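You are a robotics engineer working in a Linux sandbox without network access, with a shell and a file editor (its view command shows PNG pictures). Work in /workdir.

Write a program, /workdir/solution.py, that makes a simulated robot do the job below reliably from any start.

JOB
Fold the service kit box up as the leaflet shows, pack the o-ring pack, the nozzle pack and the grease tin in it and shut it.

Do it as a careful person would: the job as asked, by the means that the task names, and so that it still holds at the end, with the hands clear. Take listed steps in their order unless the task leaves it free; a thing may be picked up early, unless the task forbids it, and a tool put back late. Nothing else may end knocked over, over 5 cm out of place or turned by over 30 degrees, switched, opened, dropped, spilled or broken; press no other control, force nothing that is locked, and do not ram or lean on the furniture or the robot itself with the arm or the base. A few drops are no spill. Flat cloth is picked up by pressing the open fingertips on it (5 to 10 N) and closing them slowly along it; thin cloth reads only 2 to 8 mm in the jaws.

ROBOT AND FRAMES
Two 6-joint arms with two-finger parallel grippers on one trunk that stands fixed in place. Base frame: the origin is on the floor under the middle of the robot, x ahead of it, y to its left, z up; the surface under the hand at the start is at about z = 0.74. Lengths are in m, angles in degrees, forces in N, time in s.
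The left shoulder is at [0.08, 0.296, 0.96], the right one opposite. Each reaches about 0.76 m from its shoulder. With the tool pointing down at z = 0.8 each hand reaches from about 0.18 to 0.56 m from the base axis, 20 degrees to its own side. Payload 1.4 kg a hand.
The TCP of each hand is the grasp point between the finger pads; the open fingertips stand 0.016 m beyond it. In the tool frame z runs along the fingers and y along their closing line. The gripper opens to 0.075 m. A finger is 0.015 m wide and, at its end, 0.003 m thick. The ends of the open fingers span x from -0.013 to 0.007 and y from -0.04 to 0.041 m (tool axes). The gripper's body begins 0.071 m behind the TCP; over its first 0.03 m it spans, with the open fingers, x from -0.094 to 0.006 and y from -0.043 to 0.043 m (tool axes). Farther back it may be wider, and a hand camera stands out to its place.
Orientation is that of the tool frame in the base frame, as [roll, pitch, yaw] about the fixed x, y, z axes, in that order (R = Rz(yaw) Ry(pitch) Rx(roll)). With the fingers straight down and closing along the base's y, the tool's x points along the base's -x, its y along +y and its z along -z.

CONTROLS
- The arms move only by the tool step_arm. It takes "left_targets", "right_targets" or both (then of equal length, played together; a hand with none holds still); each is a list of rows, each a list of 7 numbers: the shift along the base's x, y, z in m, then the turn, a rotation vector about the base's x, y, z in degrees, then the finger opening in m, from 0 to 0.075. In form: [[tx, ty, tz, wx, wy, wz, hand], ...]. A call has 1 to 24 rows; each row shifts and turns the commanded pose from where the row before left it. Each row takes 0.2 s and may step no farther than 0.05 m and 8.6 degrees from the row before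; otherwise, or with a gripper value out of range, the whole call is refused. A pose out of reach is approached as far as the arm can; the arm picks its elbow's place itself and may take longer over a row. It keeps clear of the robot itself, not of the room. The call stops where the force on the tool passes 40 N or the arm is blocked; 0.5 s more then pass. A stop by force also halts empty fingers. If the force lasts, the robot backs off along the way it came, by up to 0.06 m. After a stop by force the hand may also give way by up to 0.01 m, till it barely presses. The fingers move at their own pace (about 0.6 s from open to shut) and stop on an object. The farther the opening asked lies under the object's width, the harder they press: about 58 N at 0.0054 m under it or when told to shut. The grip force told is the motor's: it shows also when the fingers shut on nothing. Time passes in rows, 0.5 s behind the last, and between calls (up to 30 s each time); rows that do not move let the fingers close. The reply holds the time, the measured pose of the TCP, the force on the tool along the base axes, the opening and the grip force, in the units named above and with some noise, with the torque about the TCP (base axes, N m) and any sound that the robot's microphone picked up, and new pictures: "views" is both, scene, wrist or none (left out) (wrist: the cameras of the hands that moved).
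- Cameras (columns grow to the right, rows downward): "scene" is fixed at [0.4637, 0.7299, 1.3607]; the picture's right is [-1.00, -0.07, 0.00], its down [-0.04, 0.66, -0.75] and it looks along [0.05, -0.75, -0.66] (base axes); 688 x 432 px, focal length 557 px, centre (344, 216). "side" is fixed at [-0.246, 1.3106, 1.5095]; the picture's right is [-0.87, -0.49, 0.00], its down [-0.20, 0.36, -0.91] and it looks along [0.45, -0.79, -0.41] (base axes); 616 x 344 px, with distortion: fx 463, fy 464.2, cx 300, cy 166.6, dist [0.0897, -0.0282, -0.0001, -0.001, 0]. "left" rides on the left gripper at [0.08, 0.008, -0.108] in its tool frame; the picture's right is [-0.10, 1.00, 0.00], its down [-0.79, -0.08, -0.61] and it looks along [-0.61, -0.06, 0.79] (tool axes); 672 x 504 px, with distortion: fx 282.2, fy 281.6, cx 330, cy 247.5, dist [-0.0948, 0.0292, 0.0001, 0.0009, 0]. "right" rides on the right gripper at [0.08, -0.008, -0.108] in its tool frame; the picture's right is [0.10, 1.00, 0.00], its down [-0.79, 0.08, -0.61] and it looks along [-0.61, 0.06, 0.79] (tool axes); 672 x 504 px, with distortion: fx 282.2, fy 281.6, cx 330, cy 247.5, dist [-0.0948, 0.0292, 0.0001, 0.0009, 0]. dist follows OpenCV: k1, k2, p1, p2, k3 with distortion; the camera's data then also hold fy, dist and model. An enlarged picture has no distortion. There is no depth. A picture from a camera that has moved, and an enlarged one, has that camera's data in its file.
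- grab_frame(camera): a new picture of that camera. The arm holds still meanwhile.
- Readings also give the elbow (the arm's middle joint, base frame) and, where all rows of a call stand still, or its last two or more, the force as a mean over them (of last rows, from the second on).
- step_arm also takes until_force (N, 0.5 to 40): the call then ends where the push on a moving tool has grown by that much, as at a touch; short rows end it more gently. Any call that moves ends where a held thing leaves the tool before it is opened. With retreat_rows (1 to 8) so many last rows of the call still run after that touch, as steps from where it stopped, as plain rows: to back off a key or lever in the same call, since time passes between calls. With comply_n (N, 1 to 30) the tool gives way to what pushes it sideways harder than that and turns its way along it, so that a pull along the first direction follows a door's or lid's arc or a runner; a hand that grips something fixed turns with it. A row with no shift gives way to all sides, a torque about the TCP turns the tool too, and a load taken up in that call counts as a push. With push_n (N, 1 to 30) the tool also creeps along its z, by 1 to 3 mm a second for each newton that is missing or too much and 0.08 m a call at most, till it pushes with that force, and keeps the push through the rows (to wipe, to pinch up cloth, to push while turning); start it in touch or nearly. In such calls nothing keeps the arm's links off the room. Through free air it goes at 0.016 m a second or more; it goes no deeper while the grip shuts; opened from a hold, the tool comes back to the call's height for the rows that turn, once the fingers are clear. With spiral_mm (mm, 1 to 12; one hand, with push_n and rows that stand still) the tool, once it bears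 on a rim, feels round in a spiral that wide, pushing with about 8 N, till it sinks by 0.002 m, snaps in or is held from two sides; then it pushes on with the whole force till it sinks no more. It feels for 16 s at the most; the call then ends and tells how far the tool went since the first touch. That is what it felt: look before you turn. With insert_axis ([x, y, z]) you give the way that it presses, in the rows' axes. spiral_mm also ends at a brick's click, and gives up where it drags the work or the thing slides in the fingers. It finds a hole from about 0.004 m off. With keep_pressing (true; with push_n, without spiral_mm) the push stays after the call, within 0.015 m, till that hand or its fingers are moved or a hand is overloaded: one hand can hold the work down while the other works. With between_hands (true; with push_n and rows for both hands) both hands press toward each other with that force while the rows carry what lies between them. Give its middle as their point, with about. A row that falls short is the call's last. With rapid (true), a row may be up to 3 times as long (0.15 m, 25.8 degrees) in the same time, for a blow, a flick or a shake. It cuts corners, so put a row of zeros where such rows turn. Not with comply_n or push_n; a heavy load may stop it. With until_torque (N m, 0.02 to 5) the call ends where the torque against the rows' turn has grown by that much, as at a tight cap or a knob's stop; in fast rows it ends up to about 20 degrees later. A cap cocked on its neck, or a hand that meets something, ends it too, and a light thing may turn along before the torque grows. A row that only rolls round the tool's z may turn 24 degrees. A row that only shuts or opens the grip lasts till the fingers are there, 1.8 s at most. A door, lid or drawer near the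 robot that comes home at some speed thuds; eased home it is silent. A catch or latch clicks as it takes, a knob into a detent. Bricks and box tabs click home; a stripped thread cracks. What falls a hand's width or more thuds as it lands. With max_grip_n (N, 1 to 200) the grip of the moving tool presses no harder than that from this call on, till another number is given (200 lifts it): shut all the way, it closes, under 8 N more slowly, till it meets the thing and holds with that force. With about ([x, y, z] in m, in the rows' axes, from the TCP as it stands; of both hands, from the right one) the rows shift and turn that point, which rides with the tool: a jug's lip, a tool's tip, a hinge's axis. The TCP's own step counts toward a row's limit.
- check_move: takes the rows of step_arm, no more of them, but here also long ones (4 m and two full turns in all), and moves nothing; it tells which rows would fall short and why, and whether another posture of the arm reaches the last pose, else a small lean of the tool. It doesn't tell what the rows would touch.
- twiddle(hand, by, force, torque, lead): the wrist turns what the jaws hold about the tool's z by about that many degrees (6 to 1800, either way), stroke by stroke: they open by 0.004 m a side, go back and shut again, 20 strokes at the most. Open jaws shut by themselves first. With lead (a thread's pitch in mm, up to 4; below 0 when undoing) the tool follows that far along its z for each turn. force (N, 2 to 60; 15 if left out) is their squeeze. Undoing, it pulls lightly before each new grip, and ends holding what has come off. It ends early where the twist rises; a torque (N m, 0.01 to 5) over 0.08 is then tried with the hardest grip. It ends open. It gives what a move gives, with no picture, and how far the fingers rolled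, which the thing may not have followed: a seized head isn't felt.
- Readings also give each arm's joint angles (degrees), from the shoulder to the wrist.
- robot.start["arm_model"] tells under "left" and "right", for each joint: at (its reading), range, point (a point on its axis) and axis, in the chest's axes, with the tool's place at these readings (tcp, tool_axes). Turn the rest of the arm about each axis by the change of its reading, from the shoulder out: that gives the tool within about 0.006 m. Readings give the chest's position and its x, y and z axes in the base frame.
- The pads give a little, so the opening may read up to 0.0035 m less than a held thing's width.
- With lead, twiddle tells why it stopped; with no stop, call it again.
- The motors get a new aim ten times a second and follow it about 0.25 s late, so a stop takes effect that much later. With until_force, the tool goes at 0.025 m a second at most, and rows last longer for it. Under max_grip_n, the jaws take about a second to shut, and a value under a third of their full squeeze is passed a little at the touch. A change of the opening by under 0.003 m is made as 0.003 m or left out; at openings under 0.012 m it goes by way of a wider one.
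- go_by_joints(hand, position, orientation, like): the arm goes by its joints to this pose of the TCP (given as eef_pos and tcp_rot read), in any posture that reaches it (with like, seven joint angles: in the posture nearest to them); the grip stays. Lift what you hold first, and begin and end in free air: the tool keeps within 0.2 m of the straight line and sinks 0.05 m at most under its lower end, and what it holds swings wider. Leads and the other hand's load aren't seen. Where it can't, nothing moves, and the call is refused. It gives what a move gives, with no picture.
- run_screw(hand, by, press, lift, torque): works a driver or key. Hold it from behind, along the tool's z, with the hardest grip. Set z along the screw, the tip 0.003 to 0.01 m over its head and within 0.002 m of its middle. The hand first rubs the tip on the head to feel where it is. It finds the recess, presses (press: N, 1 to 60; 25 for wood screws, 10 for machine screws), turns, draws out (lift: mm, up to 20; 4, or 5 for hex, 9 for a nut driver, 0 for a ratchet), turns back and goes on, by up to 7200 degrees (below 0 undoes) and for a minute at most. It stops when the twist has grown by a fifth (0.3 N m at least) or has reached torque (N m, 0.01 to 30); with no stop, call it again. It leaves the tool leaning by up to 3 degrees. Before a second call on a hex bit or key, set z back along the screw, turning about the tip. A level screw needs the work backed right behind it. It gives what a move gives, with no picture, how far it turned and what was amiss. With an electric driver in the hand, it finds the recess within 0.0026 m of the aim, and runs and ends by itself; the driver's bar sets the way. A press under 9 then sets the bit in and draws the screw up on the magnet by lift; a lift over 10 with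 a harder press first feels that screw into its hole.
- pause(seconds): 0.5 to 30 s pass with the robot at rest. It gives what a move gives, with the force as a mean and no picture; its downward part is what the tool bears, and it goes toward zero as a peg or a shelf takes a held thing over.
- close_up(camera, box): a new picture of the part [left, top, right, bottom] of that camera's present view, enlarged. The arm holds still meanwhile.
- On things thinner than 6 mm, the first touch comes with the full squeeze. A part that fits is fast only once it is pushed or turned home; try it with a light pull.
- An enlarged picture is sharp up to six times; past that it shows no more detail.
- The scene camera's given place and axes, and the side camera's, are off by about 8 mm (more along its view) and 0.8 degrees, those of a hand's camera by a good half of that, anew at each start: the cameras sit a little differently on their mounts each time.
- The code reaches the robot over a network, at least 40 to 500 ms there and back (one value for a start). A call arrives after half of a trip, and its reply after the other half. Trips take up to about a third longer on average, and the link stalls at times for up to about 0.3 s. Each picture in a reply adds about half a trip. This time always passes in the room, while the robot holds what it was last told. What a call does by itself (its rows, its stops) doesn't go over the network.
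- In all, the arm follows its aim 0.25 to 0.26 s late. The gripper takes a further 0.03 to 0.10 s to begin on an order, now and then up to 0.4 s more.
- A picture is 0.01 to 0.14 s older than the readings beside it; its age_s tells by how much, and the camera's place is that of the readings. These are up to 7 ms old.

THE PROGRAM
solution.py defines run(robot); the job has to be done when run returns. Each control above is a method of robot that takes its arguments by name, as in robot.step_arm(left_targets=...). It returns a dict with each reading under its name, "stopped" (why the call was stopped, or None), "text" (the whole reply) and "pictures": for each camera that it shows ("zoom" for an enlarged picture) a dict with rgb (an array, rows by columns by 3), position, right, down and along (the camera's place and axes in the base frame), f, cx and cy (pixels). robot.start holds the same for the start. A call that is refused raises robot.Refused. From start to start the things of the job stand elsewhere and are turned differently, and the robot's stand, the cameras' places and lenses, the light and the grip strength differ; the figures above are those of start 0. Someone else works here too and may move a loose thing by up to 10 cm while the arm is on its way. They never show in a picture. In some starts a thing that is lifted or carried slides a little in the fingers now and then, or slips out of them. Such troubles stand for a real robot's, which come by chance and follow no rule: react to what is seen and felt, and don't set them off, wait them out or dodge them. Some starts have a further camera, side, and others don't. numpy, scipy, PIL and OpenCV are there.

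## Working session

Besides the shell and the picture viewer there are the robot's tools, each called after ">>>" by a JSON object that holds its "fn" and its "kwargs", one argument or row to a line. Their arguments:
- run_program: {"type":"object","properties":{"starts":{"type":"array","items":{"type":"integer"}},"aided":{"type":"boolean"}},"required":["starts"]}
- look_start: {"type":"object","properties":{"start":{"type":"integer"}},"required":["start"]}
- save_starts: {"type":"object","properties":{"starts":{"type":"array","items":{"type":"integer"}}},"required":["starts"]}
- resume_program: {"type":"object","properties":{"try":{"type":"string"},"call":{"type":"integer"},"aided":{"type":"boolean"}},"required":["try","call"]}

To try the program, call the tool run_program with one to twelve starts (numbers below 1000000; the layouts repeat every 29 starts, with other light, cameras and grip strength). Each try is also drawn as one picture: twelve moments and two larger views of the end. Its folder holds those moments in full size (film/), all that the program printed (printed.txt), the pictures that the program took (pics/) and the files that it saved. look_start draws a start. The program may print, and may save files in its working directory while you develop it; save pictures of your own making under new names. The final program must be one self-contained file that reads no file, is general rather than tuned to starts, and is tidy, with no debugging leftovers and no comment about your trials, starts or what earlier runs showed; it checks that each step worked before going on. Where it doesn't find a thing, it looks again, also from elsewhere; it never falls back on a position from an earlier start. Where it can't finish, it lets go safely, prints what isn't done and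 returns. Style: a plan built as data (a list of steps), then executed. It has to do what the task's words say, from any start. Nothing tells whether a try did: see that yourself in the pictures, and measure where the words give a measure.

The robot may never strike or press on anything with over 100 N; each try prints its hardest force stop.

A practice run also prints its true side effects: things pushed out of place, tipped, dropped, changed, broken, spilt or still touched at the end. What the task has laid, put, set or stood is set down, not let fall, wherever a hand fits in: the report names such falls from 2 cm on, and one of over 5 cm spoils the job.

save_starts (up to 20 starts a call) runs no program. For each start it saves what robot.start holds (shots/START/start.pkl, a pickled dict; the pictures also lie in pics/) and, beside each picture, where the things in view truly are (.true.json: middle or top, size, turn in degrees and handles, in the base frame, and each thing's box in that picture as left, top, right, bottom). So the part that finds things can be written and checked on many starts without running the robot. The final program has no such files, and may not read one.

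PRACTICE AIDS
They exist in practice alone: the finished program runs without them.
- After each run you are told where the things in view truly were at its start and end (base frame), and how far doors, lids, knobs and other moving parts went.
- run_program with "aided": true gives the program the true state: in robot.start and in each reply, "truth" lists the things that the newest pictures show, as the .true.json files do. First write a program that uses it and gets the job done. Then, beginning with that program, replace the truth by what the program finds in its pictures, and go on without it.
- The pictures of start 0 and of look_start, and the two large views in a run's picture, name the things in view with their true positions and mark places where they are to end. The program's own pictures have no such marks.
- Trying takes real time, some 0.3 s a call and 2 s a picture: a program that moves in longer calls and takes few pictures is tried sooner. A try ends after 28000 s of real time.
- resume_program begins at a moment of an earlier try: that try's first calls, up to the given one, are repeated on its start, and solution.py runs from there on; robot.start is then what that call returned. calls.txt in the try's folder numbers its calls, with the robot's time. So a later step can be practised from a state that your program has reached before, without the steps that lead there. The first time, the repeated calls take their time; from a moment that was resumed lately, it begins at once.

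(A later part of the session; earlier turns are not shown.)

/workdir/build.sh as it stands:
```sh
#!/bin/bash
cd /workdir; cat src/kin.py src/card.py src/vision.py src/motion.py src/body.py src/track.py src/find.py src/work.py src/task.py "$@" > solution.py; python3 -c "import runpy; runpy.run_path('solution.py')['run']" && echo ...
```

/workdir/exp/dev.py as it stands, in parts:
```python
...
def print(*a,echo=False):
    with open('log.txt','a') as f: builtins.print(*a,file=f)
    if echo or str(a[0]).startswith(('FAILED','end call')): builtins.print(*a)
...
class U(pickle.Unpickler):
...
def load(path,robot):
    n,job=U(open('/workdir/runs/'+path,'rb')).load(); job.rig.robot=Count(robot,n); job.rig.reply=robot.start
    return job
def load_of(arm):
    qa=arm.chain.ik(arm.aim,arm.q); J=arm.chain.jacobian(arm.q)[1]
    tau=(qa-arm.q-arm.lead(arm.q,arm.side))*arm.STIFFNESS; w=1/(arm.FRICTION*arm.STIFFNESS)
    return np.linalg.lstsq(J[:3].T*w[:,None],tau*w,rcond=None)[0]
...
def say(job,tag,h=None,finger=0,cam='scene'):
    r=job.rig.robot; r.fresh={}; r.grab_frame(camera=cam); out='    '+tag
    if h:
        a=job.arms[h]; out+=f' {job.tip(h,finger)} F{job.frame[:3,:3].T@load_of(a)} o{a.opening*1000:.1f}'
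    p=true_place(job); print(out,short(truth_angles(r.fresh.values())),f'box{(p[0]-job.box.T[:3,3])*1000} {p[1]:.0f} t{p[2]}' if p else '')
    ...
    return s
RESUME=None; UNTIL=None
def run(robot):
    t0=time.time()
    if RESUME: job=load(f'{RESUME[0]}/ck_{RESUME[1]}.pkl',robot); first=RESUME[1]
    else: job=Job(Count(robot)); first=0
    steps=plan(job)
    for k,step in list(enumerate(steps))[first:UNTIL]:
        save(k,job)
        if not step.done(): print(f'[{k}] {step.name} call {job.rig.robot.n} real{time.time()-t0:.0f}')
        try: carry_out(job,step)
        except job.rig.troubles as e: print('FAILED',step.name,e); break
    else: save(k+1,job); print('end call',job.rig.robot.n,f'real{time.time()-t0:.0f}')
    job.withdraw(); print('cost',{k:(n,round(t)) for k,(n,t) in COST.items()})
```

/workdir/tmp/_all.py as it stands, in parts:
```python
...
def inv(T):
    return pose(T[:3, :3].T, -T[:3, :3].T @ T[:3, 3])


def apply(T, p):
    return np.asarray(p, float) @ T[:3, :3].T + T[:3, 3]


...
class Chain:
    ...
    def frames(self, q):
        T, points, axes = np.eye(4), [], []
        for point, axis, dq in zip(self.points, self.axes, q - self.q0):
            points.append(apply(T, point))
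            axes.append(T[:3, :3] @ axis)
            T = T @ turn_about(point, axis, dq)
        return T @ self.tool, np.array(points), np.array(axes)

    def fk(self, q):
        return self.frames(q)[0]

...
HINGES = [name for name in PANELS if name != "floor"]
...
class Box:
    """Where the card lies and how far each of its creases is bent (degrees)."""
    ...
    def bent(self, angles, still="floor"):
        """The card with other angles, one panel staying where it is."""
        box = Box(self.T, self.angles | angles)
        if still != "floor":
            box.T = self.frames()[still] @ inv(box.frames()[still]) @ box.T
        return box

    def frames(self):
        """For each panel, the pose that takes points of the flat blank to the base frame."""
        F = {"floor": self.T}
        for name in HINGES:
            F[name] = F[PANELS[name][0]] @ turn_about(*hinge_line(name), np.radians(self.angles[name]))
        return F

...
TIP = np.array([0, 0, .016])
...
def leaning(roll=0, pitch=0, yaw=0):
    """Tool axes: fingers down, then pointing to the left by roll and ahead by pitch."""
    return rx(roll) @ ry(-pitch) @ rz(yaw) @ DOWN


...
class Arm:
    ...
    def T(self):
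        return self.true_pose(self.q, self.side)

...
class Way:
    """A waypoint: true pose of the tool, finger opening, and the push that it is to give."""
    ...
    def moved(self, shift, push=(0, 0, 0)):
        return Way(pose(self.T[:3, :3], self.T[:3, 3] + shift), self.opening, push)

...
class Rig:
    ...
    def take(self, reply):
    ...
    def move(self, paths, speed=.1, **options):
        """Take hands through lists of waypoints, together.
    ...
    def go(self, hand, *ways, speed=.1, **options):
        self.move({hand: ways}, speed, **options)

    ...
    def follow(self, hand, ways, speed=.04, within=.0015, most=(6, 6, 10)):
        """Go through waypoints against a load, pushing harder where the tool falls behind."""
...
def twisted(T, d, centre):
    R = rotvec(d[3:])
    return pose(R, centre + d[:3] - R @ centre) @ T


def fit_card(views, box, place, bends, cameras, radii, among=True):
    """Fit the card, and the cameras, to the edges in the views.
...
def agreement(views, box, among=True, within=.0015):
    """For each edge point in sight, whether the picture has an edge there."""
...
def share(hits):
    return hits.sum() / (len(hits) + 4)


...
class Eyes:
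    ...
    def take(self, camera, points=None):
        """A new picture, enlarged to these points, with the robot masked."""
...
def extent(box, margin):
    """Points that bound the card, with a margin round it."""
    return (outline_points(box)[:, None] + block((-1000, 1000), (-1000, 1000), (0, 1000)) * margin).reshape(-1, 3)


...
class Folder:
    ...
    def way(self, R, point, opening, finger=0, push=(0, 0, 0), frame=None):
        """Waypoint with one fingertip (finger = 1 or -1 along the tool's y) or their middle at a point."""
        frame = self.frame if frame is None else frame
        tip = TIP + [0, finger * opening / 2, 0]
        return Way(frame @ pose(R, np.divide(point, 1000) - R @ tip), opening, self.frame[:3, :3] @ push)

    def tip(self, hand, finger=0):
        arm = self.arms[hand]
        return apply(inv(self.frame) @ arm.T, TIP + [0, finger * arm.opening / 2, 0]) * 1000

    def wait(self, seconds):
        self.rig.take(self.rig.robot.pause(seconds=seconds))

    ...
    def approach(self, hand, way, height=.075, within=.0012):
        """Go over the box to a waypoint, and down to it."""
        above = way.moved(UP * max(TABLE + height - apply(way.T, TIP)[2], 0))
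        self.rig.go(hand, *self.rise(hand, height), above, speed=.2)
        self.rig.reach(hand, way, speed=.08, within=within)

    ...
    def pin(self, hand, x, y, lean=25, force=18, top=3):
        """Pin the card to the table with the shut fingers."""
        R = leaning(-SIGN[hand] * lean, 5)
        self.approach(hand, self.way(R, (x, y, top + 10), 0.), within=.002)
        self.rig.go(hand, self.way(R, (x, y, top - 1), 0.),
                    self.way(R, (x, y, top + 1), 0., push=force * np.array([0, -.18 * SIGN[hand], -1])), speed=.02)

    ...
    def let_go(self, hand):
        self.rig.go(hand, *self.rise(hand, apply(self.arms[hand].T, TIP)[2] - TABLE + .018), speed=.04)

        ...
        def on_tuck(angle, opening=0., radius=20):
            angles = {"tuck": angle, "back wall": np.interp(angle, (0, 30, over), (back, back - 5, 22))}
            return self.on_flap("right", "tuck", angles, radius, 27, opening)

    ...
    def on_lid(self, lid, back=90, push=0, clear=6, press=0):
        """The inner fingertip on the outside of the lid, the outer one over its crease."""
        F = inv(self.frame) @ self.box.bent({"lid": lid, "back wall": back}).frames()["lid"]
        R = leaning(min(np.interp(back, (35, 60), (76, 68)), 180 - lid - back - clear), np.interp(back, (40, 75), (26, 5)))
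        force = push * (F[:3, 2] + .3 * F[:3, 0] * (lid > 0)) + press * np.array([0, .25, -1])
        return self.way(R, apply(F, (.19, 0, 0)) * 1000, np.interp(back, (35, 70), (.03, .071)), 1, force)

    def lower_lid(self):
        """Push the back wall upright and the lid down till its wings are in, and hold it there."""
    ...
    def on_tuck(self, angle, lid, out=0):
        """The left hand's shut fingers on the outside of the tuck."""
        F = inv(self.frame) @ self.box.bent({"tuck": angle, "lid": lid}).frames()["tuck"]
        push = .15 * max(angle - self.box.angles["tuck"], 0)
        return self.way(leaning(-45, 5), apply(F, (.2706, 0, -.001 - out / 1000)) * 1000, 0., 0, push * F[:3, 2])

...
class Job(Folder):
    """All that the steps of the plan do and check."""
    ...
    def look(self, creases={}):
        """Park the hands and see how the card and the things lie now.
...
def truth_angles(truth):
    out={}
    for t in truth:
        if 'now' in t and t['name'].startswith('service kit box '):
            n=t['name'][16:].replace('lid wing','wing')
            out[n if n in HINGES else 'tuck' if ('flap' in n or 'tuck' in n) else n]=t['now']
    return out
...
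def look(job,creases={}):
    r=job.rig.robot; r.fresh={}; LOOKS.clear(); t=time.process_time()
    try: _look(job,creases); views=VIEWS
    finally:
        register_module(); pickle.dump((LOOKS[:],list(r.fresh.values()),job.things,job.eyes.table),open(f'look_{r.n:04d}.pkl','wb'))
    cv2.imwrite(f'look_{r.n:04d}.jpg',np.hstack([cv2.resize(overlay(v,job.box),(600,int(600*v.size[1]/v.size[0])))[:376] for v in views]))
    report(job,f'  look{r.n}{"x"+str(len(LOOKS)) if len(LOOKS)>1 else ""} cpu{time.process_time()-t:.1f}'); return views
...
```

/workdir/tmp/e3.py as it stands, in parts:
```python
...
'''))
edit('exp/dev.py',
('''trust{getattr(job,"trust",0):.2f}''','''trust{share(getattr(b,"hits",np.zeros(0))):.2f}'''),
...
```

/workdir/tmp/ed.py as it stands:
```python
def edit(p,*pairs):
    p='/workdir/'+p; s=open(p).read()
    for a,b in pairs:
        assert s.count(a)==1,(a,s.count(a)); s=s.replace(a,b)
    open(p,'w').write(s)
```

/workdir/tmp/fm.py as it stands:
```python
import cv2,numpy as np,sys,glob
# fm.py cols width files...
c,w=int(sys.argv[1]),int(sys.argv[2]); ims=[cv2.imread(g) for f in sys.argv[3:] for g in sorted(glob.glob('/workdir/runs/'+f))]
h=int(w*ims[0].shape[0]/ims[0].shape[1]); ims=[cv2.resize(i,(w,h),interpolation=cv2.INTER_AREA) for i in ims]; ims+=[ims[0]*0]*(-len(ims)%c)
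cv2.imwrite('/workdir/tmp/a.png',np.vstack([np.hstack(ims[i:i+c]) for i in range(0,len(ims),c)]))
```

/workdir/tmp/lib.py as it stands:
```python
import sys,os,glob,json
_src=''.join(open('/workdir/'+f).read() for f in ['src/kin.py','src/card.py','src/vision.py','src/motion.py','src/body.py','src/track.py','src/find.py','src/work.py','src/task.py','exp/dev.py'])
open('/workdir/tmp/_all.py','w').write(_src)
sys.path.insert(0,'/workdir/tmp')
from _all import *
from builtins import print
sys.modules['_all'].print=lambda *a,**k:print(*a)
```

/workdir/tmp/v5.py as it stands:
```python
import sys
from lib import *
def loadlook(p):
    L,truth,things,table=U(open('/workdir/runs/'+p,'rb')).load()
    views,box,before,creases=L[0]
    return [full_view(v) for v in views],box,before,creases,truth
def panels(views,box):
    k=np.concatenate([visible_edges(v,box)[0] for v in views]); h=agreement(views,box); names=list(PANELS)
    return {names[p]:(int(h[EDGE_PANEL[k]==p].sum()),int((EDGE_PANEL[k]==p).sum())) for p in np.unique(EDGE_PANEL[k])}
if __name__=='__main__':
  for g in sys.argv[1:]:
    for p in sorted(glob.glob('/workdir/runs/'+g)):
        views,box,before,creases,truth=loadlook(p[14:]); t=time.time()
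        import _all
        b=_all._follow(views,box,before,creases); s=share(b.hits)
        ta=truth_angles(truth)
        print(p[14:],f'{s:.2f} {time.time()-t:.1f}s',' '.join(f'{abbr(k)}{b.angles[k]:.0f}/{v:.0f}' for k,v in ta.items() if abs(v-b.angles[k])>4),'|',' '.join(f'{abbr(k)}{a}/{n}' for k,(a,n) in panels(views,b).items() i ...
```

```bash
cd /workdir/tmp && python3 - <<'EOF'
from ed import edit
edit('exp/dev.py',('''def load_of(arm):''','''def resumed(robot):
    """(checkpoint path, step) whose call time matches the start"""
    import glob
    found=[]
    for d in sorted(glob.glob('/workdir/runs/0[6-9]*')+glob.glob('/workdir/runs/1*'))[::-1]:
        if not os.path.exists(d+'/calls.txt'): continue
        for l in open(d+'/calls.txt'):
            w=l.split()
            if len(w)>2 and w[0].isdigit() and abs(float(w[1])-robot.start['time_s'])<.11:
                for p in glob.glob(d+'/ck_*.pkl'):
                    n,job=U(open(p,'rb')).load()
                    if n==int(w[0]) and max(np.abs(a.chain.fk(a.q)[:3,3]-robot.start[h+'_eef_pos']).max() for h,a in job.arms.items())<.0006: found.append((p[14:],int(p.split('_')[-1][:-4])))
        if found: return min(found,key=lambda f:f[1])
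def load_of(arm):'''),
('''    if RESUME: job=load(f'{RESUME[0]}/ck_{RESUME[1]}.pkl',robot); first=RESUME[1]
''','''    if robot.start['time_s']>1: path,first=resumed(robot); job=load(path,robot); print('resumed',path,echo=True)
'''),("RESUME=None; UNTIL=None","UNTIL=None"))
EOF
cat > ../exp/x4.py <<'EOF'
def snap(job,tag,h=None,f=0):
    say(job,tag,h,f); r=job.rig.robot
    v=job.eyes.take('scene',extent(job.box,.03)); cv2.imwrite(f'snap_{r.n}_{tag.split()[0]}.jpg',v.rgb[...,::-1])
def run(robot):
    path,_=resumed(robot); job=self=load(path,robot); print(path)
    self.pin("left", 0, 66, 50, 15, 48); snap(job,'pin','left')
    lid, back = self.box.angles["lid"], self.box.angles["back wall"]
    start = self.on_lid(lid, back - 5)
    self.approach("right", start.moved(-.055 * start.T[:3, 2]), .12, .004)
    self.rig.go("right", start, self.on_lid(lid, back))
    self.rig.go("right", *[self.on_lid(lid, b, 1.7) for b in np.linspace(back, 90, 8)[1:]], speed=.08); snap(job,'upright','right',1)
    for a in (20, 38, 48, 58):
        self.rig.follow("right", [self.on_lid(a, 90, 2.8)], .05, .003, (3, 3, 3)); say(job,f'lid{a}','right',1)
    self.rig.go("right", self.on_lid(60, 90, 2, 0), self.on_lid(60, 90, 0, -2, 15), speed=.03); snap(job,'pressed','right',-1)
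    self.box.angles |= {"lid": 62, "back wall": 90}
    angle, lid = self.box.angles["tuck"], self.box.angles["lid"]
    here = Way(self.arms["left"].T, 0.)
    self.rig.go("left", here, here.moved(-.04 * here.T[:3, 2]), self.on_tuck(angle, lid, 25), self.on_tuck(angle, lid, 5)); snap(job,'near','left')
    for a, b in ((angle + 12, lid + 2), (88, 66), (102, 68), (103, 74)):
        self.rig.follow("left", [self.on_tuck(a, b)], .03, .002, (3, 5, 5)); snap(job,f'tuck{a:.0f} {b} want{apply(inv(self.frame)@self.on_tuck(a,b).T,TIP)*1000}','left')
    self.rig.go("right", *[self.on_lid(a, 90, 0, -1, 15) for a in (66, 72, 78, 83)], speed=.04); snap(job,'down','right',1)
EOF
cd .. && ./build.sh exp/dev.py exp/x4.py
```

```text
built
```

>>> {"fn": "resume_program", "kwargs": {
  "try": "061_start9",
  "call": 758,
  "aided": true
}}

```text
start 9: the program crashed; ended at 1472 s after 0 calls; force stops 0; side effects: none; picture: runs/062_start9/film.png
truly, at the start (base frame, m): service kit box middle [0.454, 0.074, 0.741], turned -61.0 degrees; o-ring pack middle [0.39, 0.275, 0.749], turned 121.0 degrees; service kit box inside top [0.455, 0.075, 0.743], turned -61.0 degrees; nozzle pack middle [0.442, -0.241, 0.749], turned -100.0 degrees; grease tin middle [0.608, -0.087, 0.749], turned -153.0 degrees; service kit box left front ear middle [0.319, 0.124, 0.741], turned to -0.0 degrees (shut 90.0, open 0.0); service kit box left side middle [0.401, 0.17, 0.741], turned to 0.0 degrees (shut 90.0, open 0.0); service kit box front wall middle [0.374, 0.03, 0.741], turned to -0.0 degrees (shut 90.0, open 0.0); service kit box wall top middle [0.351, 0.017, 0.741], turned to -0.0 degrees (shut 90.0, open 0.0); service kit box right front ear middle [0.424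, -0.067, 0.741], turned to -0.0 degrees (shut 90.0, open 0.0); service kit box inner wall middle [0.329, 0.005, 0.741], turned to 0.0 degrees (shut 90.0, open 0.0); service kit box left back ear middle [0.481, 0.213, 0.741], turned to 0.0 degrees (shut 90.0, open 0.0); service kit box right side middle [0.507, -0.022, 0.741], turned to 0.0 degrees (shut 90.0, open 0.0); service kit box back wall middle [0.534, 0.118, 0.741], turned to -0.0 degrees (shut 90.0, open 0.0); service kit box left lid wing middle [0.565, 0.248, 0.741], turned to 0.0 degrees (shut 90.0, open 0.0); service kit box right back ear middle [0.586, 0.022, 0.741], turned to 0.0 degrees (shut 90.0, open 0.0)
truly, at the end (base frame, m): service kit box middle [0.369, 0.037, 0.741], turned -178.0 degrees; o-ring pack middle [0.396, 0.064, 0.752], turned -179.0 degrees; service kit box inside top [0.369, 0.036, 0.743], turned -178.0 degrees; nozzle pack middle [0.396, 0.007, 0.752], turned -177.0 degrees; grease tin middle [0.323, 0.033, 0.752], turned -166.0 degrees; service kit box lid flap middle [0.377, -0.183, 0.844], turned to 60.4 degrees (shut 90.0, open 0.0); service kit box right lid wing middle [0.292, -0.124, 0.811], turned to 87.8 degrees (shut 90.0, open 0.0); service kit box lid middle [0.375, -0.127, 0.795], turned to -0.9 degrees (shut 90.0, open 0.0); service kit box wall top middle [0.366, 0.103, 0.787], turned to 87.5 degrees (shut 90.0, open 0.0); service kit box right front ear middle [0.308, 0.101, 0.764], turned to 89.6 degrees (shut 90.0, open 0.0); service kit box left lid wing middle [0.457, -0.118, 0.811], turned to 87.8 degrees (shut 90.0, open 0.0); service kit box front wall middle [0.366, 0.107, 0.764], turned to 89.3 degrees (shut 90.0, open 0.0); service kit box inner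 wall middle [0.366, 0.099, 0.765], turned to 91.6 degrees (shut 90.0, open 0.0); service kit box left front ear middle [0.424, 0.105, 0.764], turned to 89.6 degrees (shut 90.0, open 0.0); service kit box right back ear middle [0.31, -0.03, 0.764], turned to 90.6 degrees (shut 90.0, open 0.0); service kit box right side middle [0.282, 0.034, 0.764], turned to 89.2 degrees (shut 90.0, open 0.0)
truly, parts that move: service kit box left front ear turns from 90 (shut) to 0 (open) degrees: -0 at the start, -6.9 to 153.8 on the way, 89.6 at the end; service kit box left side turns from 90 (shut) to 0 (open) degrees: 0 at the start, 0 to 139.5 on the way, 90.1 at the end; service kit box front wall turns from 90 (shut) to 0 (open) degrees: -0 at the start, -0.2 to 90.6 on the way, 89.3 at the end; service kit box wall top turns from 90 (shut) to 0 (open) degrees: -0 at the start, -0 to 104.6 on the way, 87.5 at the end; service kit box right front ear turns from 90 (shut) to 0 (open) degrees: -0 at the start, -7.2 to 156.8 on the way, 89.6 at the end; service kit box inner wall turns from 90 (shut) to 0 (open) degrees: 0 at the start, -0.6 to 108.2 on the way, 91.6 at the end; service kit box left back ear turns from 90 (shut) to 0 (open) degrees: 0 at the start, -7.2 to 150.6 on the way, 84.7 at the end; service kit box right side turns from 90 (shut) to 0 (open) degrees: 0 at the start, -0.1 to 139.7 on the way, 89.2 at the end
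Traceback (most recent call last):
  File "solution.py", line 2050, in run
    path,_=resumed(robot); job=self=load(path,robot); print(path)
    ^^^^^^
TypeError: cannot unpack non-iterable NoneType object
```

>>> {"fn": "resume_program", "kwargs": {
  "try": "061_start3",
  "call": 721,
  "aided": true
}}

```text
start 3: the program ran to its end; ended at 1515 s after 59 calls; force stops 0; side effects: kit mailer lid is still touched; kit mailer flap is still touched; picture: runs/063_start3/film.png
truly, at the start (base frame, m): service kit box middle [0.327, -0.046, 0.741], turned -109.0 degrees; o-ring pack middle [0.439, 0.233, 0.749], turned -180.0 degrees; service kit box inside top [0.329, -0.047, 0.743], turned -109.0 degrees; nozzle pack middle [0.336, -0.227, 0.749], turned -179.0 degrees; grease tin middle [0.62, -0.26, 0.749], turned -155.0 degrees; service kit box right back ear middle [0.378, -0.179, 0.741], turned to 0.0 degrees (shut 90.0, open 0.0); service kit box right side middle [0.292, -0.149, 0.741], turned to 0.0 degrees (shut 90.0, open 0.0); service kit box left front ear middle [0.274, 0.088, 0.741], turned to -0.0 degrees (shut 90.0, open 0.0); service kit box front wall middle [0.241, -0.016, 0.741], turned to -0.0 degrees (shut 90.0, open 0.0); service kit box wall top middle [0.216, -0.008, 0.741], turned to -0.0 degrees (shut 90.0, open 0.0); service kit box inner wall middle [0.192, 0.001, 0.741], turned to -0.0 degrees (shut 90.0, open 0.0); service kit box left side middle [0.363, 0.057, 0.741], turned to 0.0 degrees (shut 90.0, open 0.0); service kit box right lid wing middle [0.466, -0.199, 0.741], turned to 0.0 degrees (shut 90.0, open 0.0); service kit box right front ear middle [0.203, -0.118, 0.741], turned to -0.0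 degrees (shut 90.0, open 0.0); service kit box back wall middle [0.414, -0.076, 0.741], turned to -0.0 degrees (shut 90.0, open 0.0); service kit box lid middle [0.496, -0.105, 0.741], turned to -0.0 degrees (shut 90.0, open 0.0)
truly, at the end (base frame, m): service kit box middle [0.353, 0.038, 0.741], turned -179.0 degrees; o-ring pack middle [0.381, 0.063, 0.752], turned -179.0 degrees; service kit box inside top [0.353, 0.036, 0.743], turned -179.0 degrees; nozzle pack middle [0.374, 0.007, 0.752], turned 180.0 degrees; grease tin middle [0.305, 0.036, 0.752], turned -154.0 degrees; service kit box wall top middle [0.353, 0.104, 0.787], turned to 85.7 degrees (shut 90.0, open 0.0); service kit box lid flap middle [0.353, 0.095, 0.785], turned to 92.7 degrees (shut 90.0, open 0.0); service kit box lid middle [0.353, 0.03, 0.795], turned to 84.6 degrees (shut 90.0, open 0.0); service kit box front wall middle [0.353, 0.107, 0.764], turned to 89.3 degrees (shut 90.0, open 0.0); service kit box inner wall middle [0.353, 0.1, 0.765], turned to 93.3 degrees (shut 90.0, open 0.0); service kit box back wall middle [0.354, -0.032, 0.764], turned to 87.9 degrees (shut 90.0, open 0.0); service kit box right front ear middle [0.294, 0.103, 0.765], turned to 89.6 degrees (shut 90.0, open 0.0); service kit box left front ear middle [0.411, 0.104, 0.765], turned to 89.6 degrees (shut 90.0, open 0.0); service kit box right back ear middle [0.293, -0.028, 0.764], turned to 90.7 degrees (shut 90.0, open 0.0); service kit box left back ear middle [0.416, -0.027, 0.764], turned to 90.7 degrees (shut 90.0, open 0.0); service kit box right lid wing middle [0.271, 0.035, 0.778], turned to 87.7 degrees (shut 90.0, open 0.0)
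truly, parts that move: service kit box right back ear turns from 90 (shut) to 0 (open) degrees: 0 at the start, -6.8 to 151.7 on the way, 90.7 at the end; service kit box right side turns from 90 (shut) to 0 (open) degrees: 0 at the start, -0.1 to 139.2 on the way, 89 at the end; service kit box left front ear turns from 90 (shut) to 0 (open) degrees: -0 at the start, -7 to 157.6 on the way, 89.6 at the end; service kit box front wall turns from 90 (shut) to 0 (open) degrees: -0 at the start, -0 to 90.6 on the way, 89.3 at the end; service kit box wall top turns from 90 (shut) to 0 (open) degrees: -0 at the start, -0.7 to 104.2 on the way, 85.7 at the end; service kit box inner wall turns from 90 (shut) to 0 (open) degrees: -0 at the start, -0.4 to 108.9 on the way, 93.3 at the end; service kit box left side turns from 90 (shut) to 0 (open) degrees: 0 at the start, -0.1 to 139.6 on the way, 89 at the end; service kit box right lid wing turns from 90 (shut) to 0 (open) degrees: 0 at the start, 0 to 147.1 on the way, 87.7 at the end
```

```bash
cd /workdir; for r in runs/06[23]*; do sed 's/[LR][FB]E=[0-9]* //g; s/[LR]S=[0-9]* //g; s/IW=[0-9]* //; s/WT=[0-9]* //' $r/log.txt | cut -c1-200; done
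```

```text
061_start3/ck_22.pkl
    pin [-6.6 68.  47.4] F[  0.   -3.5 -14.8] o0.0 FW=90 BW=30 T=59 box[-6.3  0.1  1. ] 0 t0
    upright [ -1.8 -71.7 125.1] F[-0.3  2.3 -1.2] o71.3 L=7 FW=90 BW=87 RW=88 LW=88 T=59 box[-6.3  0.1  1. ] 0 t0
    lid20 [ -1.1 -45.7 120.1] F[ 0.4  5.5 -2.5] o71.3 L=19 FW=90 BW=91 RW=88 LW=88 box[-6.3  0.1  2. ] 0 t0
    lid38 [ -0.4 -21.3 108.6] F[ 0.5  2.  -2. ] o71.5 L=39 FW=90 BW=91 RW=88 T=59 box[-6.3  0.1  1. ] 0 t0
    lid48 [  0.5 -10.9 101.4] F[-0.1  0.5 -2. ] o71.5 L=48 FW=90 BW=91 T=59 RW=88 box[-6.3 -0.9  1. ] 0 t0
    lid58 [ 0.6 -3.7 90.6] F[-0.2  1.2 -3.2] o71.5 L=57 FW=90 T=59 BW=90 RW=88 box[-6.3 -0.9  1. ] 0 t0
    pressed [ -0.1 -64.6  49.6] F[  0.1   4.4 -15.8] o70.6 L=59 FW=90 T=59 BW=91 RW=88 box[-6.3 -0.9  1. ] 0 t0
    near [-4.4 72.5 98.7] F[ 0.  -0.4 -1. ] o0.0 T=59 L=59 BW=91 FW=89 RW=88 LW=88 box[-6.3  0.1  1. ] 0 t0
    tuck71 64 want[-0.  68.1 84.8] [-1.5 68.3 85.4] F[ 1.3 -2.9 -2.8] o0.0 T=74 L=62 BW=91 FW=89 RW=88 LW=88 box[-6.3  1.1  1. ] 0 t0
    tuck88 66 want[-0.  62.9 74.6] [-1.4 62.2 74.2] F[-0.1 -3.8 -2.9] o0.0 T=89 L=65 FW=89 BW=91 RW=88 box[-6.3  1.1  1. ] 0 t0
    tuck102 68 want[ 0.  57.5 67.4] [-1.8 56.  68. ] F[ 0.8 -4.5 -2. ] o0.0 T=104 L=71 FW=89 BW=90 RW=88 box[-6.3  1.1  1. ] 0 t0
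    tuck103 74 want[ 0.  58.5 54. ] [-1.8 56.6 54.7] F[ 0.3 -4.4 -2.3] o0.0 T=104 FW=89 L=77 BW=90 RW=88 box[-6.3  1.1  1. ] 0 t0
    down [ 1.2  6.8 57.4] F[ -0.1   3.6 -15.2] o71.3 T=93 L=84 FW=89 BW=88 RW=88 box[-6.3  1.1  1. ] 0 t0sed: can't read runs/062_start9/log.txt: No such file or directory
```

```bash
cd /workdir && cat > exp/x4.py <<'EOF'
def snap(job,tag,h=None,f=0):
    say(job,tag,h,f); r=job.rig.robot
    v=job.eyes.take('scene',extent(job.box,.03)); cv2.imwrite(f'snap_{r.n}_{tag.split()[0]}.jpg',v.rgb[...,::-1])
def run(robot):
    path,_=resumed(robot); job=self=load(path,robot); print(path)
    self.pin("left", 0, 66, 50, 15, 48)
    self.lower_lid()
    angle, lid = self.box.angles["tuck"], self.box.angles["lid"]
    here = Way(self.arms["left"].T, 0.)
    self.rig.go("left", here, here.moved(-.04 * here.T[:3, 2]), self.on_tuck(angle, lid, 25), self.on_tuck(angle, lid, 5))
    for a, b in ((angle + 12, lid + 2), (88, 66), (102, 68), (103, 74)):
        self.rig.follow("left", [self.on_tuck(a, b)], .03, .002, (3, 5, 5))
    try:
        self.rig.go("right", *[self.on_lid(a, 90, 0, -1, 15) for a in (66, 72, 78, 83)], speed=.04); snap(job,'down','right',1); say(job,'l','left')
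        self.rig.go("left", Way(self.arms["left"].T, 0.), self.on_tuck(90, 74, 30)); snap(job,'away','right',1); say(job,'l','left')
        self.rig.go("right", self.on_lid(90, 90, 0, 0, 12), self.on_lid(90, 90, 0, 5, 10), speed=.04); snap(job,'press','right',1)
        self.let_go("right"); snap(job,'free','right',1)
    except Trouble as e: print(e); snap(job,'trouble','right',1)
EOF
cat > tmp/sl.sh <<'EOF'
#!/bin/bash
r=$(ls -d /workdir/runs/* | tail -1); r=${1:+/workdir/runs/$1}; [ -z "$r" ] && r=$(ls -d /workdir/runs/* | tail -1)
sed 's/[LR][FB]E=[0-9]* //g; s/[LR]S=[0-9]* //g; s/IW=[0-9]* //; s/WT=[0-9]* //; s/FW=[89][0-9] //; s/ !.*//; s/   */ /g' $r/log.txt | cut -c1-200
EOF
chmod +x tmp/sl.sh; ./build.sh exp/dev.py exp/x4.py; sed -n 750,762p runs/061_start3/calls.txt | tr '\n' ';'; sed -n 757,759p runs/061_start9/calls.txt; head -3 runs/061_start9/calls.txt
```

```text
built
750 1505.9 s step_arm;751 1507.2 s step_arm;752 1508.4 s step_arm;753 1509.5 s step_arm;754 1511.0 s step_arm;755 1512.4 s step_arm;756 1513.7 s step_arm;757 1516.4 s step_arm;758 1518.0 s step_arm;759 1519.8 s step_arm;760 1520.9 s step_arm;761 1522.3 s step_arm;762 1523.4 s step_arm;757 1471.4 s close_up
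758 1471.7 s close_up
759 1474.8 s step_arm
1 2.7 s step_arm
2 3.7 s go_by_joints
3 4.8 s step_arm
```

>>> {"fn": "resume_program", "kwargs": {
  "try": "061_start3",
  "call": 721,
  "aided": true
}}

```text
start 3: the program ran to its end; ended at 1510 s after 41 calls; force stops 1, the hardest at 40 N; side effects: kit mailer lid is still touched; kit mailer flap is still touched; picture: runs/064_start3/film.png
truly, at the start (base frame, m): service kit box middle [0.327, -0.046, 0.741], turned -109.0 degrees; o-ring pack middle [0.439, 0.233, 0.749], turned -180.0 degrees; service kit box inside top [0.329, -0.047, 0.743], turned -109.0 degrees; nozzle pack middle [0.336, -0.227, 0.749], turned -179.0 degrees; grease tin middle [0.62, -0.26, 0.749], turned -155.0 degrees; service kit box right back ear middle [0.378, -0.179, 0.741], turned to 0.0 degrees (shut 90.0, open 0.0); service kit box right side middle [0.292, -0.149, 0.741], turned to 0.0 degrees (shut 90.0, open 0.0); service kit box left front ear middle [0.274, 0.088, 0.741], turned to -0.0 degrees (shut 90.0, open 0.0); service kit box front wall middle [0.241, -0.016, 0.741], turned to -0.0 degrees (shut 90.0, open 0.0); service kit box wall top middle [0.216, -0.008, 0.741], turned to -0.0 degrees (shut 90.0, open 0.0); service kit box inner wall middle [0.192, 0.001, 0.741], turned to -0.0 degrees (shut 90.0, open 0.0); service kit box left side middle [0.363, 0.057, 0.741], turned to 0.0 degrees (shut 90.0, open 0.0); service kit box right lid wing middle [0.466, -0.199, 0.741], turned to 0.0 degrees (shut 90.0, open 0.0); service kit box right front ear middle [0.203, -0.118, 0.741], turned to -0.0 degrees (shut 90.0, open 0.0); service kit box back wall middle [0.414, -0.076, 0.741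], turned to -0.0 degrees (shut 90.0, open 0.0); service kit box lid middle [0.496, -0.105, 0.741], turned to -0.0 degrees (shut 90.0, open 0.0)
truly, at the end (base frame, m): service kit box middle [0.353, 0.04, 0.741], turned -179.0 degrees; o-ring pack middle [0.381, 0.065, 0.752], turned -179.0 degrees; service kit box inside top [0.353, 0.038, 0.743], turned -179.0 degrees; nozzle pack middle [0.374, 0.009, 0.752], turned 180.0 degrees; grease tin middle [0.305, 0.038, 0.752], turned -154.0 degrees; service kit box lid flap middle [0.352, 0.113, 0.808], turned to -3.6 degrees (shut 90.0, open 0.0); service kit box lid middle [0.353, 0.032, 0.795], turned to 84.1 degrees (shut 90.0, open 0.0); service kit box wall top middle [0.352, 0.106, 0.787], turned to 85.7 degrees (shut 90.0, open 0.0); service kit box front wall middle [0.352, 0.109, 0.764], turned to 89.3 degrees (shut 90.0, open 0.0); service kit box inner wall middle [0.352, 0.102, 0.765], turned to 93.3 degrees (shut 90.0, open 0.0); service kit box back wall middle [0.354, -0.03, 0.764], turned to 87.9 degrees (shut 90.0, open 0.0); service kit box right front ear middle [0.294, 0.105, 0.765], turned to 89.6 degrees (shut 90.0, open 0.0); service kit box left front ear middle [0.411, 0.106, 0.765], turned to 89.6 degrees (shut 90.0, open 0.0); service kit box right back ear middle [0.293, -0.027, 0.764], turned to 90.3 degrees (shut 90.0, open 0.0); service kit box left back ear middle [0.416, -0.025, 0.764], turned to 90.3 degrees (shut 90.0, open 0.0); service kit box right lid wing middle [0.27, 0.036, 0.779], turned to 87.6 degrees (shut 90.0, open 0.0)
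truly, parts that move: service kit box right back ear turns from 90 (shut) to 0 (open) degrees: 0 at the start, 0 to 90.3 on the way, 90.3 at the end; service kit box right side turns from 90 (shut) to 0 (open) degrees: 0 at the start, 0 to 89 on the way, 88.9 at the end; service kit box left front ear turns from 90 (shut) to 0 (open) degrees: -0 at the start, -0 to 89.6 on the way, 89.6 at the end; service kit box front wall turns from 90 (shut) to 0 (open) degrees: -0 at the start, -0 to 89.4 on the way, 89.3 at the end; service kit box wall top turns from 90 (shut) to 0 (open) degrees: -0 at the start, -0 to 85.7 on the way, 85.7 at the end; service kit box inner wall turns from 90 (shut) to 0 (open) degrees: -0 at the start, -0 to 93.6 on the way, 93.3 at the end; service kit box left side turns from 90 (shut) to 0 (open) degrees: 0 at the start, 0 to 89 on the way, 89 at the end; service kit box right lid wing turns from 90 (shut) to 0 (open) degrees: 0 at the start, 0 to 87.7 on the way, 87.6 at the end
```

```bash
cd /workdir; tmp/sl.sh; cd tmp; python3 fm.py 3 660 '064_start3/snap*.jpg' '063_start3/snap*tuck*.jpg'
```

```text
061_start3/ck_22.pkl
 down [ 1.3 -0.6 76. ] F[ -0.1 7.3 -23.7] o70.7 L=73 T=41 BW=84 RW=88 box[-6.3 2.1 1. ] 0 t0
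 l [-2.1 61.6 49.6] F[ 0.6 -4.2 -1.6] o0.0 L=73 T=41 BW=84 RW=88 box[-6.3 2.1 1. ] 0 t0
 call 760 ['stopped in row 5 (right hand): the force on the tool passed its limit at 40 N (the readings are from after the stop); the commanded pose is now the measured one']
stopped in row 5 (right hand): the force on the tool passed its limit at 40 N (the readings are from after the stop); the commanded pose is now the measured one
 trouble [ 2.1 7.9 59. ] F[-0.1 0.1 -0.8] o71.3 T=-4 L=84 BW=88 RW=88 box[-6.3 3.1 1. ] 0 t0
```

View /workdir/tmp/a.png

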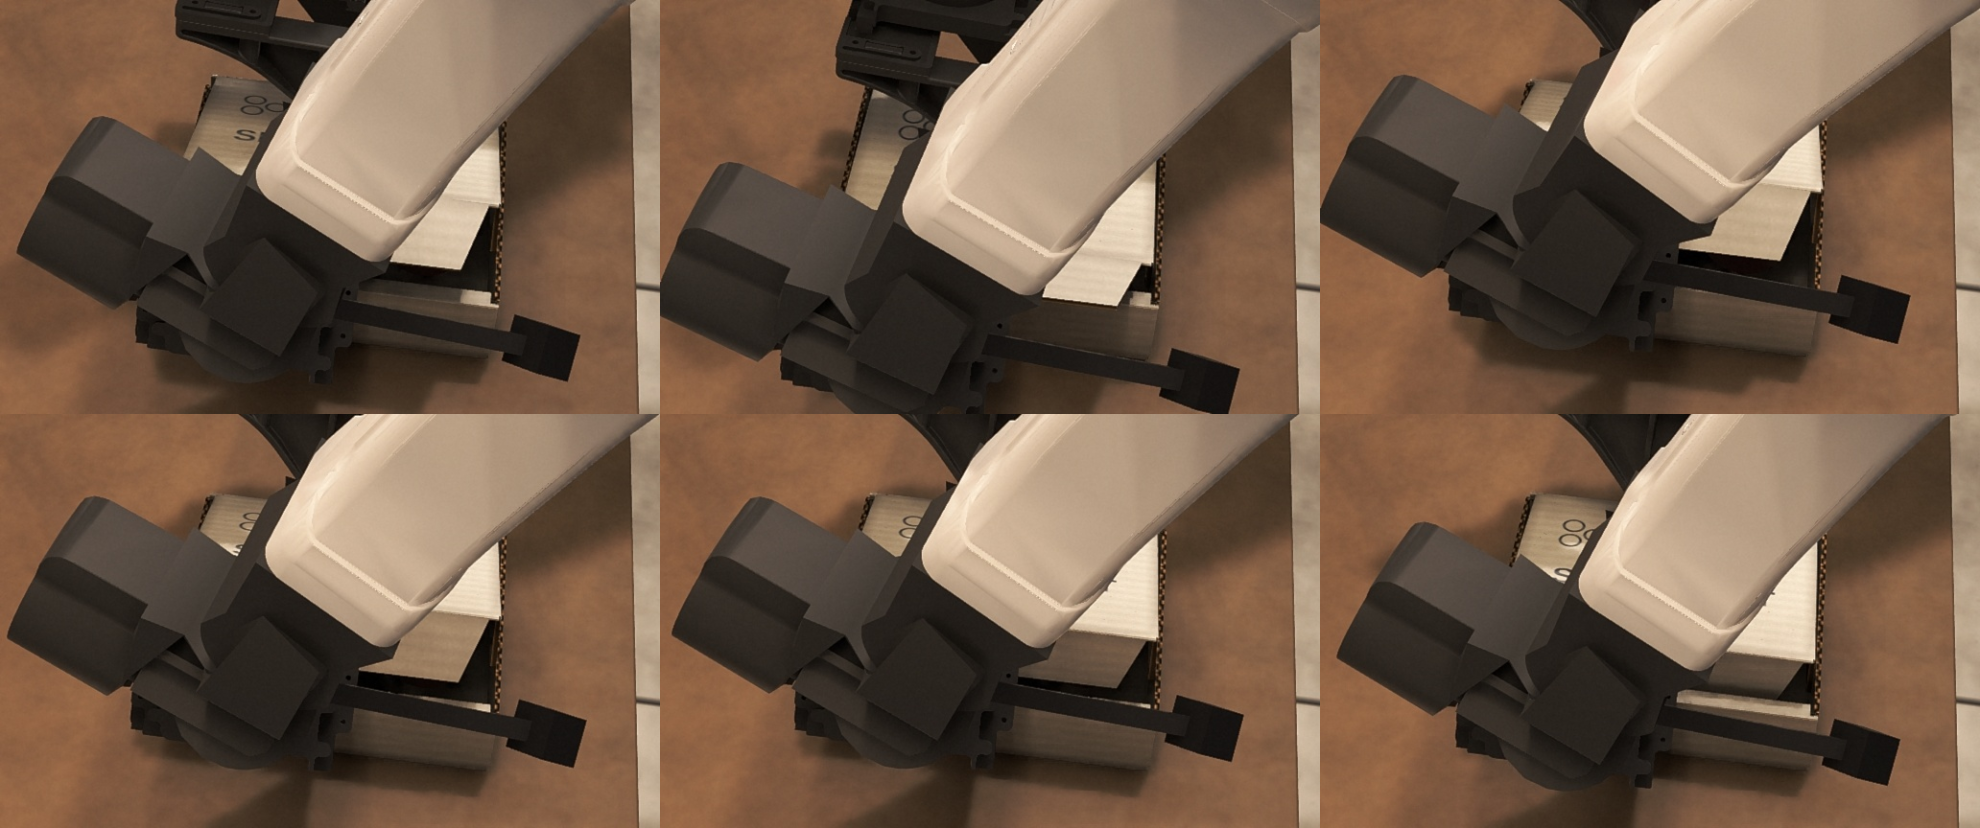

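```bash
cd /workdir && cat > exp/x4.py <<'EOF'
def snap(job,tag,h=None,f=0):
    say(job,tag,h,f); r=job.rig.robot
    v=job.eyes.take('scene',extent(job.box,.03)); cv2.imwrite(f'snap_{r.n}_{tag.split()[0]}.jpg',v.rgb[...,::-1])
def on_tuck(self, angle, lid, out=0, radius=22):
    F = inv(self.frame) @ self.box.bent({"tuck": angle, "lid": lid}).frames()["tuck"]
    push = .12 * max(angle - self.box.angles["tuck"], 0)
    return self.way(leaning(-45, 5), apply(F, (.2426+radius/1000, 0, -.001 - out / 1000)) * 1000, 0., 0, push * F[:3, 2])
Job.on_tuck=on_tuck
def run(robot):
    path,_=resumed(robot); job=self=load(path,robot); print(path)
    self.pin("left", 0, 66, 50, 15, 48)
    self.lower_lid(); self.box.angles['lid']=60
    angle, lid = self.box.angles["tuck"], self.box.angles["lid"]
    here = Way(self.arms["left"].T, 0.)
    self.rig.go("left", here, here.moved(-.04 * here.T[:3, 2]), self.on_tuck(angle, lid, 25), self.on_tuck(angle, lid, 5))
    try:
        for a, b in ((angle + 12, 62), (88, 64), (102, 66), (106, 70), (105, 74), (102, 78)):
            self.rig.move({"left": [self.on_tuck(a, b)], "right": [self.on_lid(b, 90, 0, -2, 15)]}, .03)
            print('   moved',job.tip('left'),job.tip('right',1))
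            self.rig.follow("left", [self.on_tuck(a, b)], .03, .002, (3, 5, 2)); say(job,f'tuck{a:.0f} {b} want{apply(inv(self.frame)@self.on_tuck(a,b).T,TIP)*1000}','left')
        self.rig.go("right", *[self.on_lid(a, 90, 0, -1, 15) for a in (81, 84)], speed=.04); snap(job,'down','right',1); say(job,'l','left')
        self.rig.go("left", Way(self.arms["left"].T, 0.), self.on_tuck(90, 74, 30)); snap(job,'away','right',1); say(job,'l','left')
        self.rig.go("right", self.on_lid(90, 90, 0, 0, 12), self.on_lid(90, 90, 0, 5, 10), speed=.04); snap(job,'press','right',1)
        self.let_go("right"); snap(job,'free','right',1)
        self.box.angles |= {"lid": 91, "back wall": 89, "tuck": 86}
    except Trouble as e: print(e); snap(job,'trouble','right',1)
    job.look({"back wall": (0, 96),"lid": (0, 96), "tuck": (-12, 102)}); job.wait(30); job.wait(30); say(job,'later')
EOF
./build.sh exp/dev.py exp/x4.py; cd tmp; cat > v8.py <<'EOF'
from v5 import *
import _all
L=[loadlook(p) for p in ['061_start0/look_0763.pkl','061_start0/look_0644.pkl','061_start0/look_0506.pkl','061_start6/look_0744.pkl','061_start9/look_0758.pkl','061_start9/look_0805.pkl','061_start9/look_0852.pkl','061_start4/look_0521.pkl','061_start3/look_0468.pkl','061_start3/look_0779.pkl','061_start0/look_0392.pkl']]
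for k,blur in ((0,.6),(.4,.6),(.4,.9),(.8,.6),(.8,.9),(1.3,.9)):
    out=[]
    for views,box,before,creases,truth in L:
        T0=[v.T for v in views]
        for v in views:
            c=v.rgb.astype(np.float32)/255; v.white=cv2.GaussianBlur(np.maximum(c.min(2)-k*np.maximum(c[...,0]-c[...,2],0)+.12*k,0),(0,0),blur)
        b=fit_card(views,box.bent(truth_angles(truth)),[.01,.01,0,0,0,.05],dict.fromkeys(HINGES,1),[[.0006]*3+[.002]*3]*3,[.012,.008,.005,.003,.002,.0015]); h=agreement(views,b)
        w=Box(twisted(b.T,np.array([.007,.007,0,0,0,0]),b.T[:3,3]),b.angles)
        out.append(f'{share(h):.2f}/{share(agreement(views,w)):.2f}')
        for v,T in zip(views,T0): v.T=T
    print(k,blur,*out)
EOF
python3 v8.py
```

```text
built
0 0.6 0.71/0.05 0.76/0.06 0.72/0.07 0.78/0.06 0.83/0.05 0.78/0.09 0.83/0.04 0.77/0.07 0.77/0.06 0.33/0.04 0.88/0.06
0.4 0.6 0.75/0.05 0.79/0.06 0.74/0.07 0.79/0.06 0.86/0.05 0.81/0.09 0.85/0.04 0.77/0.07 0.79/0.07 0.36/0.03 0.89/0.06
0.4 0.9 0.69/0.04 0.73/0.06 0.70/0.06 0.73/0.05 0.80/0.03 0.76/0.08 0.80/0.03 0.75/0.06 0.74/0.06 0.31/0.02 0.85/0.05
0.8 0.6 0.79/0.06 0.84/0.07 0.75/0.07 0.83/0.06 0.89/0.05 0.84/0.10 0.88/0.05 0.79/0.07 0.81/0.07 0.39/0.02 0.27/0.08
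0.8 0.9 0.76/0.04 0.80/0.06 0.73/0.06 0.76/0.05 0.84/0.04 0.78/0.08 0.83/0.04 0.76/0.06 0.77/0.06 0.33/0.01 0.25/0.05
1.3 0.9 0.80/0.05 0.86/0.07 0.74/0.06 0.79/0.06 0.86/0.04 0.83/0.09 0.86/0.06 0.78/0.06 0.79/0.06 0.34/0.01 0.25/0.06
```

>>> {"fn": "resume_program", "kwargs": {
  "try": "061_start3",
  "call": 721,
  "aided": true
}}

```text
start 3: the program ran to its end; ended at 1621 s after 81 calls; force stops 0; side effects: none; picture: runs/065_start3/film.png
truly, at the start (base frame, m): service kit box middle [0.327, -0.046, 0.741], turned -109.0 degrees; o-ring pack middle [0.439, 0.233, 0.749], turned -180.0 degrees; service kit box inside top [0.329, -0.047, 0.743], turned -109.0 degrees; nozzle pack middle [0.336, -0.227, 0.749], turned -179.0 degrees; grease tin middle [0.62, -0.26, 0.749], turned -155.0 degrees; service kit box right back ear middle [0.378, -0.179, 0.741], turned to 0.0 degrees (shut 90.0, open 0.0); service kit box right side middle [0.292, -0.149, 0.741], turned to 0.0 degrees (shut 90.0, open 0.0); service kit box left front ear middle [0.274, 0.088, 0.741], turned to -0.0 degrees (shut 90.0, open 0.0); service kit box front wall middle [0.241, -0.016, 0.741], turned to -0.0 degrees (shut 90.0, open 0.0); service kit box wall top middle [0.216, -0.008, 0.741], turned to -0.0 degrees (shut 90.0, open 0.0); service kit box inner wall middle [0.192, 0.001, 0.741], turned to -0.0 degrees (shut 90.0, open 0.0); service kit box left side middle [0.363, 0.057, 0.741], turned to 0.0 degrees (shut 90.0, open 0.0); service kit box right lid wing middle [0.466, -0.199, 0.741], turned to 0.0 degrees (shut 90.0, open 0.0); service kit box right front ear middle [0.203, -0.118, 0.741], turned to -0.0 degrees (shut 90.0, open 0.0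); service kit box back wall middle [0.414, -0.076, 0.741], turned to -0.0 degrees (shut 90.0, open 0.0); service kit box lid middle [0.496, -0.105, 0.741], turned to -0.0 degrees (shut 90.0, open 0.0)
truly, at the end (base frame, m): service kit box middle [0.354, 0.037, 0.741], turned -179.0 degrees; o-ring pack middle [0.381, 0.063, 0.752], turned -179.0 degrees; service kit box inside top [0.354, 0.036, 0.743], turned -179.0 degrees; nozzle pack middle [0.375, 0.007, 0.752], turned 180.0 degrees; grease tin middle [0.306, 0.035, 0.752], turned -154.0 degrees; service kit box wall top middle [0.353, 0.103, 0.787], turned to 85.8 degrees (shut 90.0, open 0.0); service kit box right front ear middle [0.295, 0.102, 0.764], turned to 89.6 degrees (shut 90.0, open 0.0); service kit box front wall middle [0.353, 0.107, 0.764], turned to 89.4 degrees (shut 90.0, open 0.0); service kit box inner wall middle [0.353, 0.099, 0.765], turned to 93.3 degrees (shut 90.0, open 0.0); service kit box lid flap middle [0.353, 0.095, 0.762], turned to 85.6 degrees (shut 90.0, open 0.0); service kit box left front ear middle [0.411, 0.104, 0.764], turned to 89.6 degrees (shut 90.0, open 0.0); adjusting knob middle [0.455, -0.57, 0.853], turned -90.0 degrees; service kit box right side middle [0.267, 0.036, 0.764], turned to 89.6 degrees (shut 90.0, open 0.0); service kit box right lid wing middle [0.271, 0.032, 0.766], turned to 87.6 degrees (shut 90.0, open 0.0); folded work t-shirt middle [0.429, 0.553, 0.769], turned -89.0 degrees; service kit box lid middle [0.354, 0.031, 0.783], turned to 94.3 degrees (shut 90.0, open 0.0)
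truly, parts that move: service kit box right back ear turns from 90 (shut) to 0 (open) degrees: 0 at the start, 0 to 92 on the way, 89.5 at the end; service kit box right side turns from 90 (shut) to 0 (open) degrees: 0 at the start, 0 to 89.6 on the way, 89.6 at the end; service kit box left front ear turns from 90 (shut) to 0 (open) degrees: -0 at the start, -0 to 89.7 on the way, 89.6 at the end; service kit box front wall turns from 90 (shut) to 0 (open) degrees: -0 at the start, -0 to 89.6 on the way, 89.4 at the end; service kit box wall top turns from 90 (shut) to 0 (open) degrees: -0 at the start, -0 to 85.8 on the way, 85.8 at the end; service kit box inner wall turns from 90 (shut) to 0 (open) degrees: -0 at the start, -0 to 93.6 on the way, 93.3 at the end; service kit box left side turns from 90 (shut) to 0 (open) degrees: 0 at the start, 0 to 89 on the way, 89 at the end; service kit box right lid wing turns from 90 (shut) to 0 (open) degrees: 0 at the start, 0 to 87.7 on the way, 87.6 at the end
```

```bash
cd /workdir; tmp/sl.sh; cd tmp; python3 fm.py 1 1800 '065_start3/look*.jpg'
```

```text
061_start3/ck_22.pkl
 moved [-5.5 65.6 93.4] [ 0.7 -3.9 83.9]
 tuck71 62 want[ 0. 62.3 93.6] [-1.2 63.1 93.8] F[ 1.2 -2.9 -2.3] o0.0 T=72 L=60 BW=91 RW=88 LW=88 box[-6.3 0.1 1. ] 0 t0
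 moved [-0.5 58.7 87.6] [ 0.4 -2.2 81.8]
 tuck88 64 want[ 0. 59. 84.5] [-0.7 58.3 85.6] F[ 0.1 -3.4 -3.5] o0.0 T=86 L=63 BW=90 RW=88 box[-6.3 1.1 1. ] 0 t0
 moved [ 1.5 52.6 81.7] [ 0.3 -2.7 79.2]
 tuck102 66 want[-0. 55.4 77.7] [-8.7 56.2 75.7] F[ 0.1 -4.4 -3.2] o0.0 T=94 L=68 BW=88 RW=88 box[-6.3 1.1 1. ] 0 t0
 moved [-3. 52.3 74.5] [ 0.7 -2.3 73.3]
 tuck106 70 want[ 0. 55.8 68.6] [-0.8 54.2 70.7] F[ 0.6 -5.2 -3.2] o0.0 T=94 L=75 BW=85 RW=88 box[-6.3 1.1 1. ] 0 t0
 moved [ 1. 53.9 67.5] [ 1. 0.2 68.9]
 tuck105 74 want[ 0. 57.4 59.9] [ 1. 55.7 63. ] F[-0. -5.2 -3. ] o0.0 T=93 L=78 BW=85 RW=88 box[-5.3 0.1 1. ] 0 t0
 moved [-0.3 56.5 59.1] [ 1. 2.3 63.6]
 tuck102 78 want[ 0. 59.2 51.1] [ 3. 57. 56.1] F[-0.4 -5.8 -3.5] o0.0 T=92 L=83 BW=86 RW=88 box[-5.3 0.1 1. ] 0 t0
 down [ 0.7 5. 54.9] F[ -0.3 3.8 -15.4] o71.5 T=90 L=88 BW=87 RW=88 box[-5.3 0.1 1. ] 0 t0
 l [ 3. 57.1 55.9] F[-0.3 -5.9 -3.4] o0.0 T=90 L=88 BW=87 RW=88 box[-5.3 0.1 1. ] 0 t0
 away [ 0.7 5.2 54.9] F[ -0.2 3.7 -15.4] o71.5 L=88 BW=87 T=90 RW=88 box[-5.3 0.1 1. ] 0 t0
 l [-1.3 84.4 75.9] F[-0.9 -1. -2. ] o0.0 L=88 BW=87 T=90 RW=88 box[-5.3 0.1 1. ] 0 t0
 press [ 1. 9.1 43.9] F[-0.4 1.9 -8.7] o71.1 L=92 BW=91 T=88 RW=88 box[-5.3 0.1 1. ] 0 t0
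 free [ 0.1 7.8 64.1] F[ 0. 0.2 -1.2] o71.3 L=94 BW=89 T=86 RW=88 box[-5.3 0.1 1. ] 0 t0
 look799x3 cpu20.3 t1550 trust0.71 box[360.1 36.8] -89.3 BW=89 L=95 T=86 LW=87 RW=88 || off[-6.1 0.2] -0.2 true: 
 later T=86 RW=88 L=94 box[-6.1 0.2 1. ] -0 t0
```

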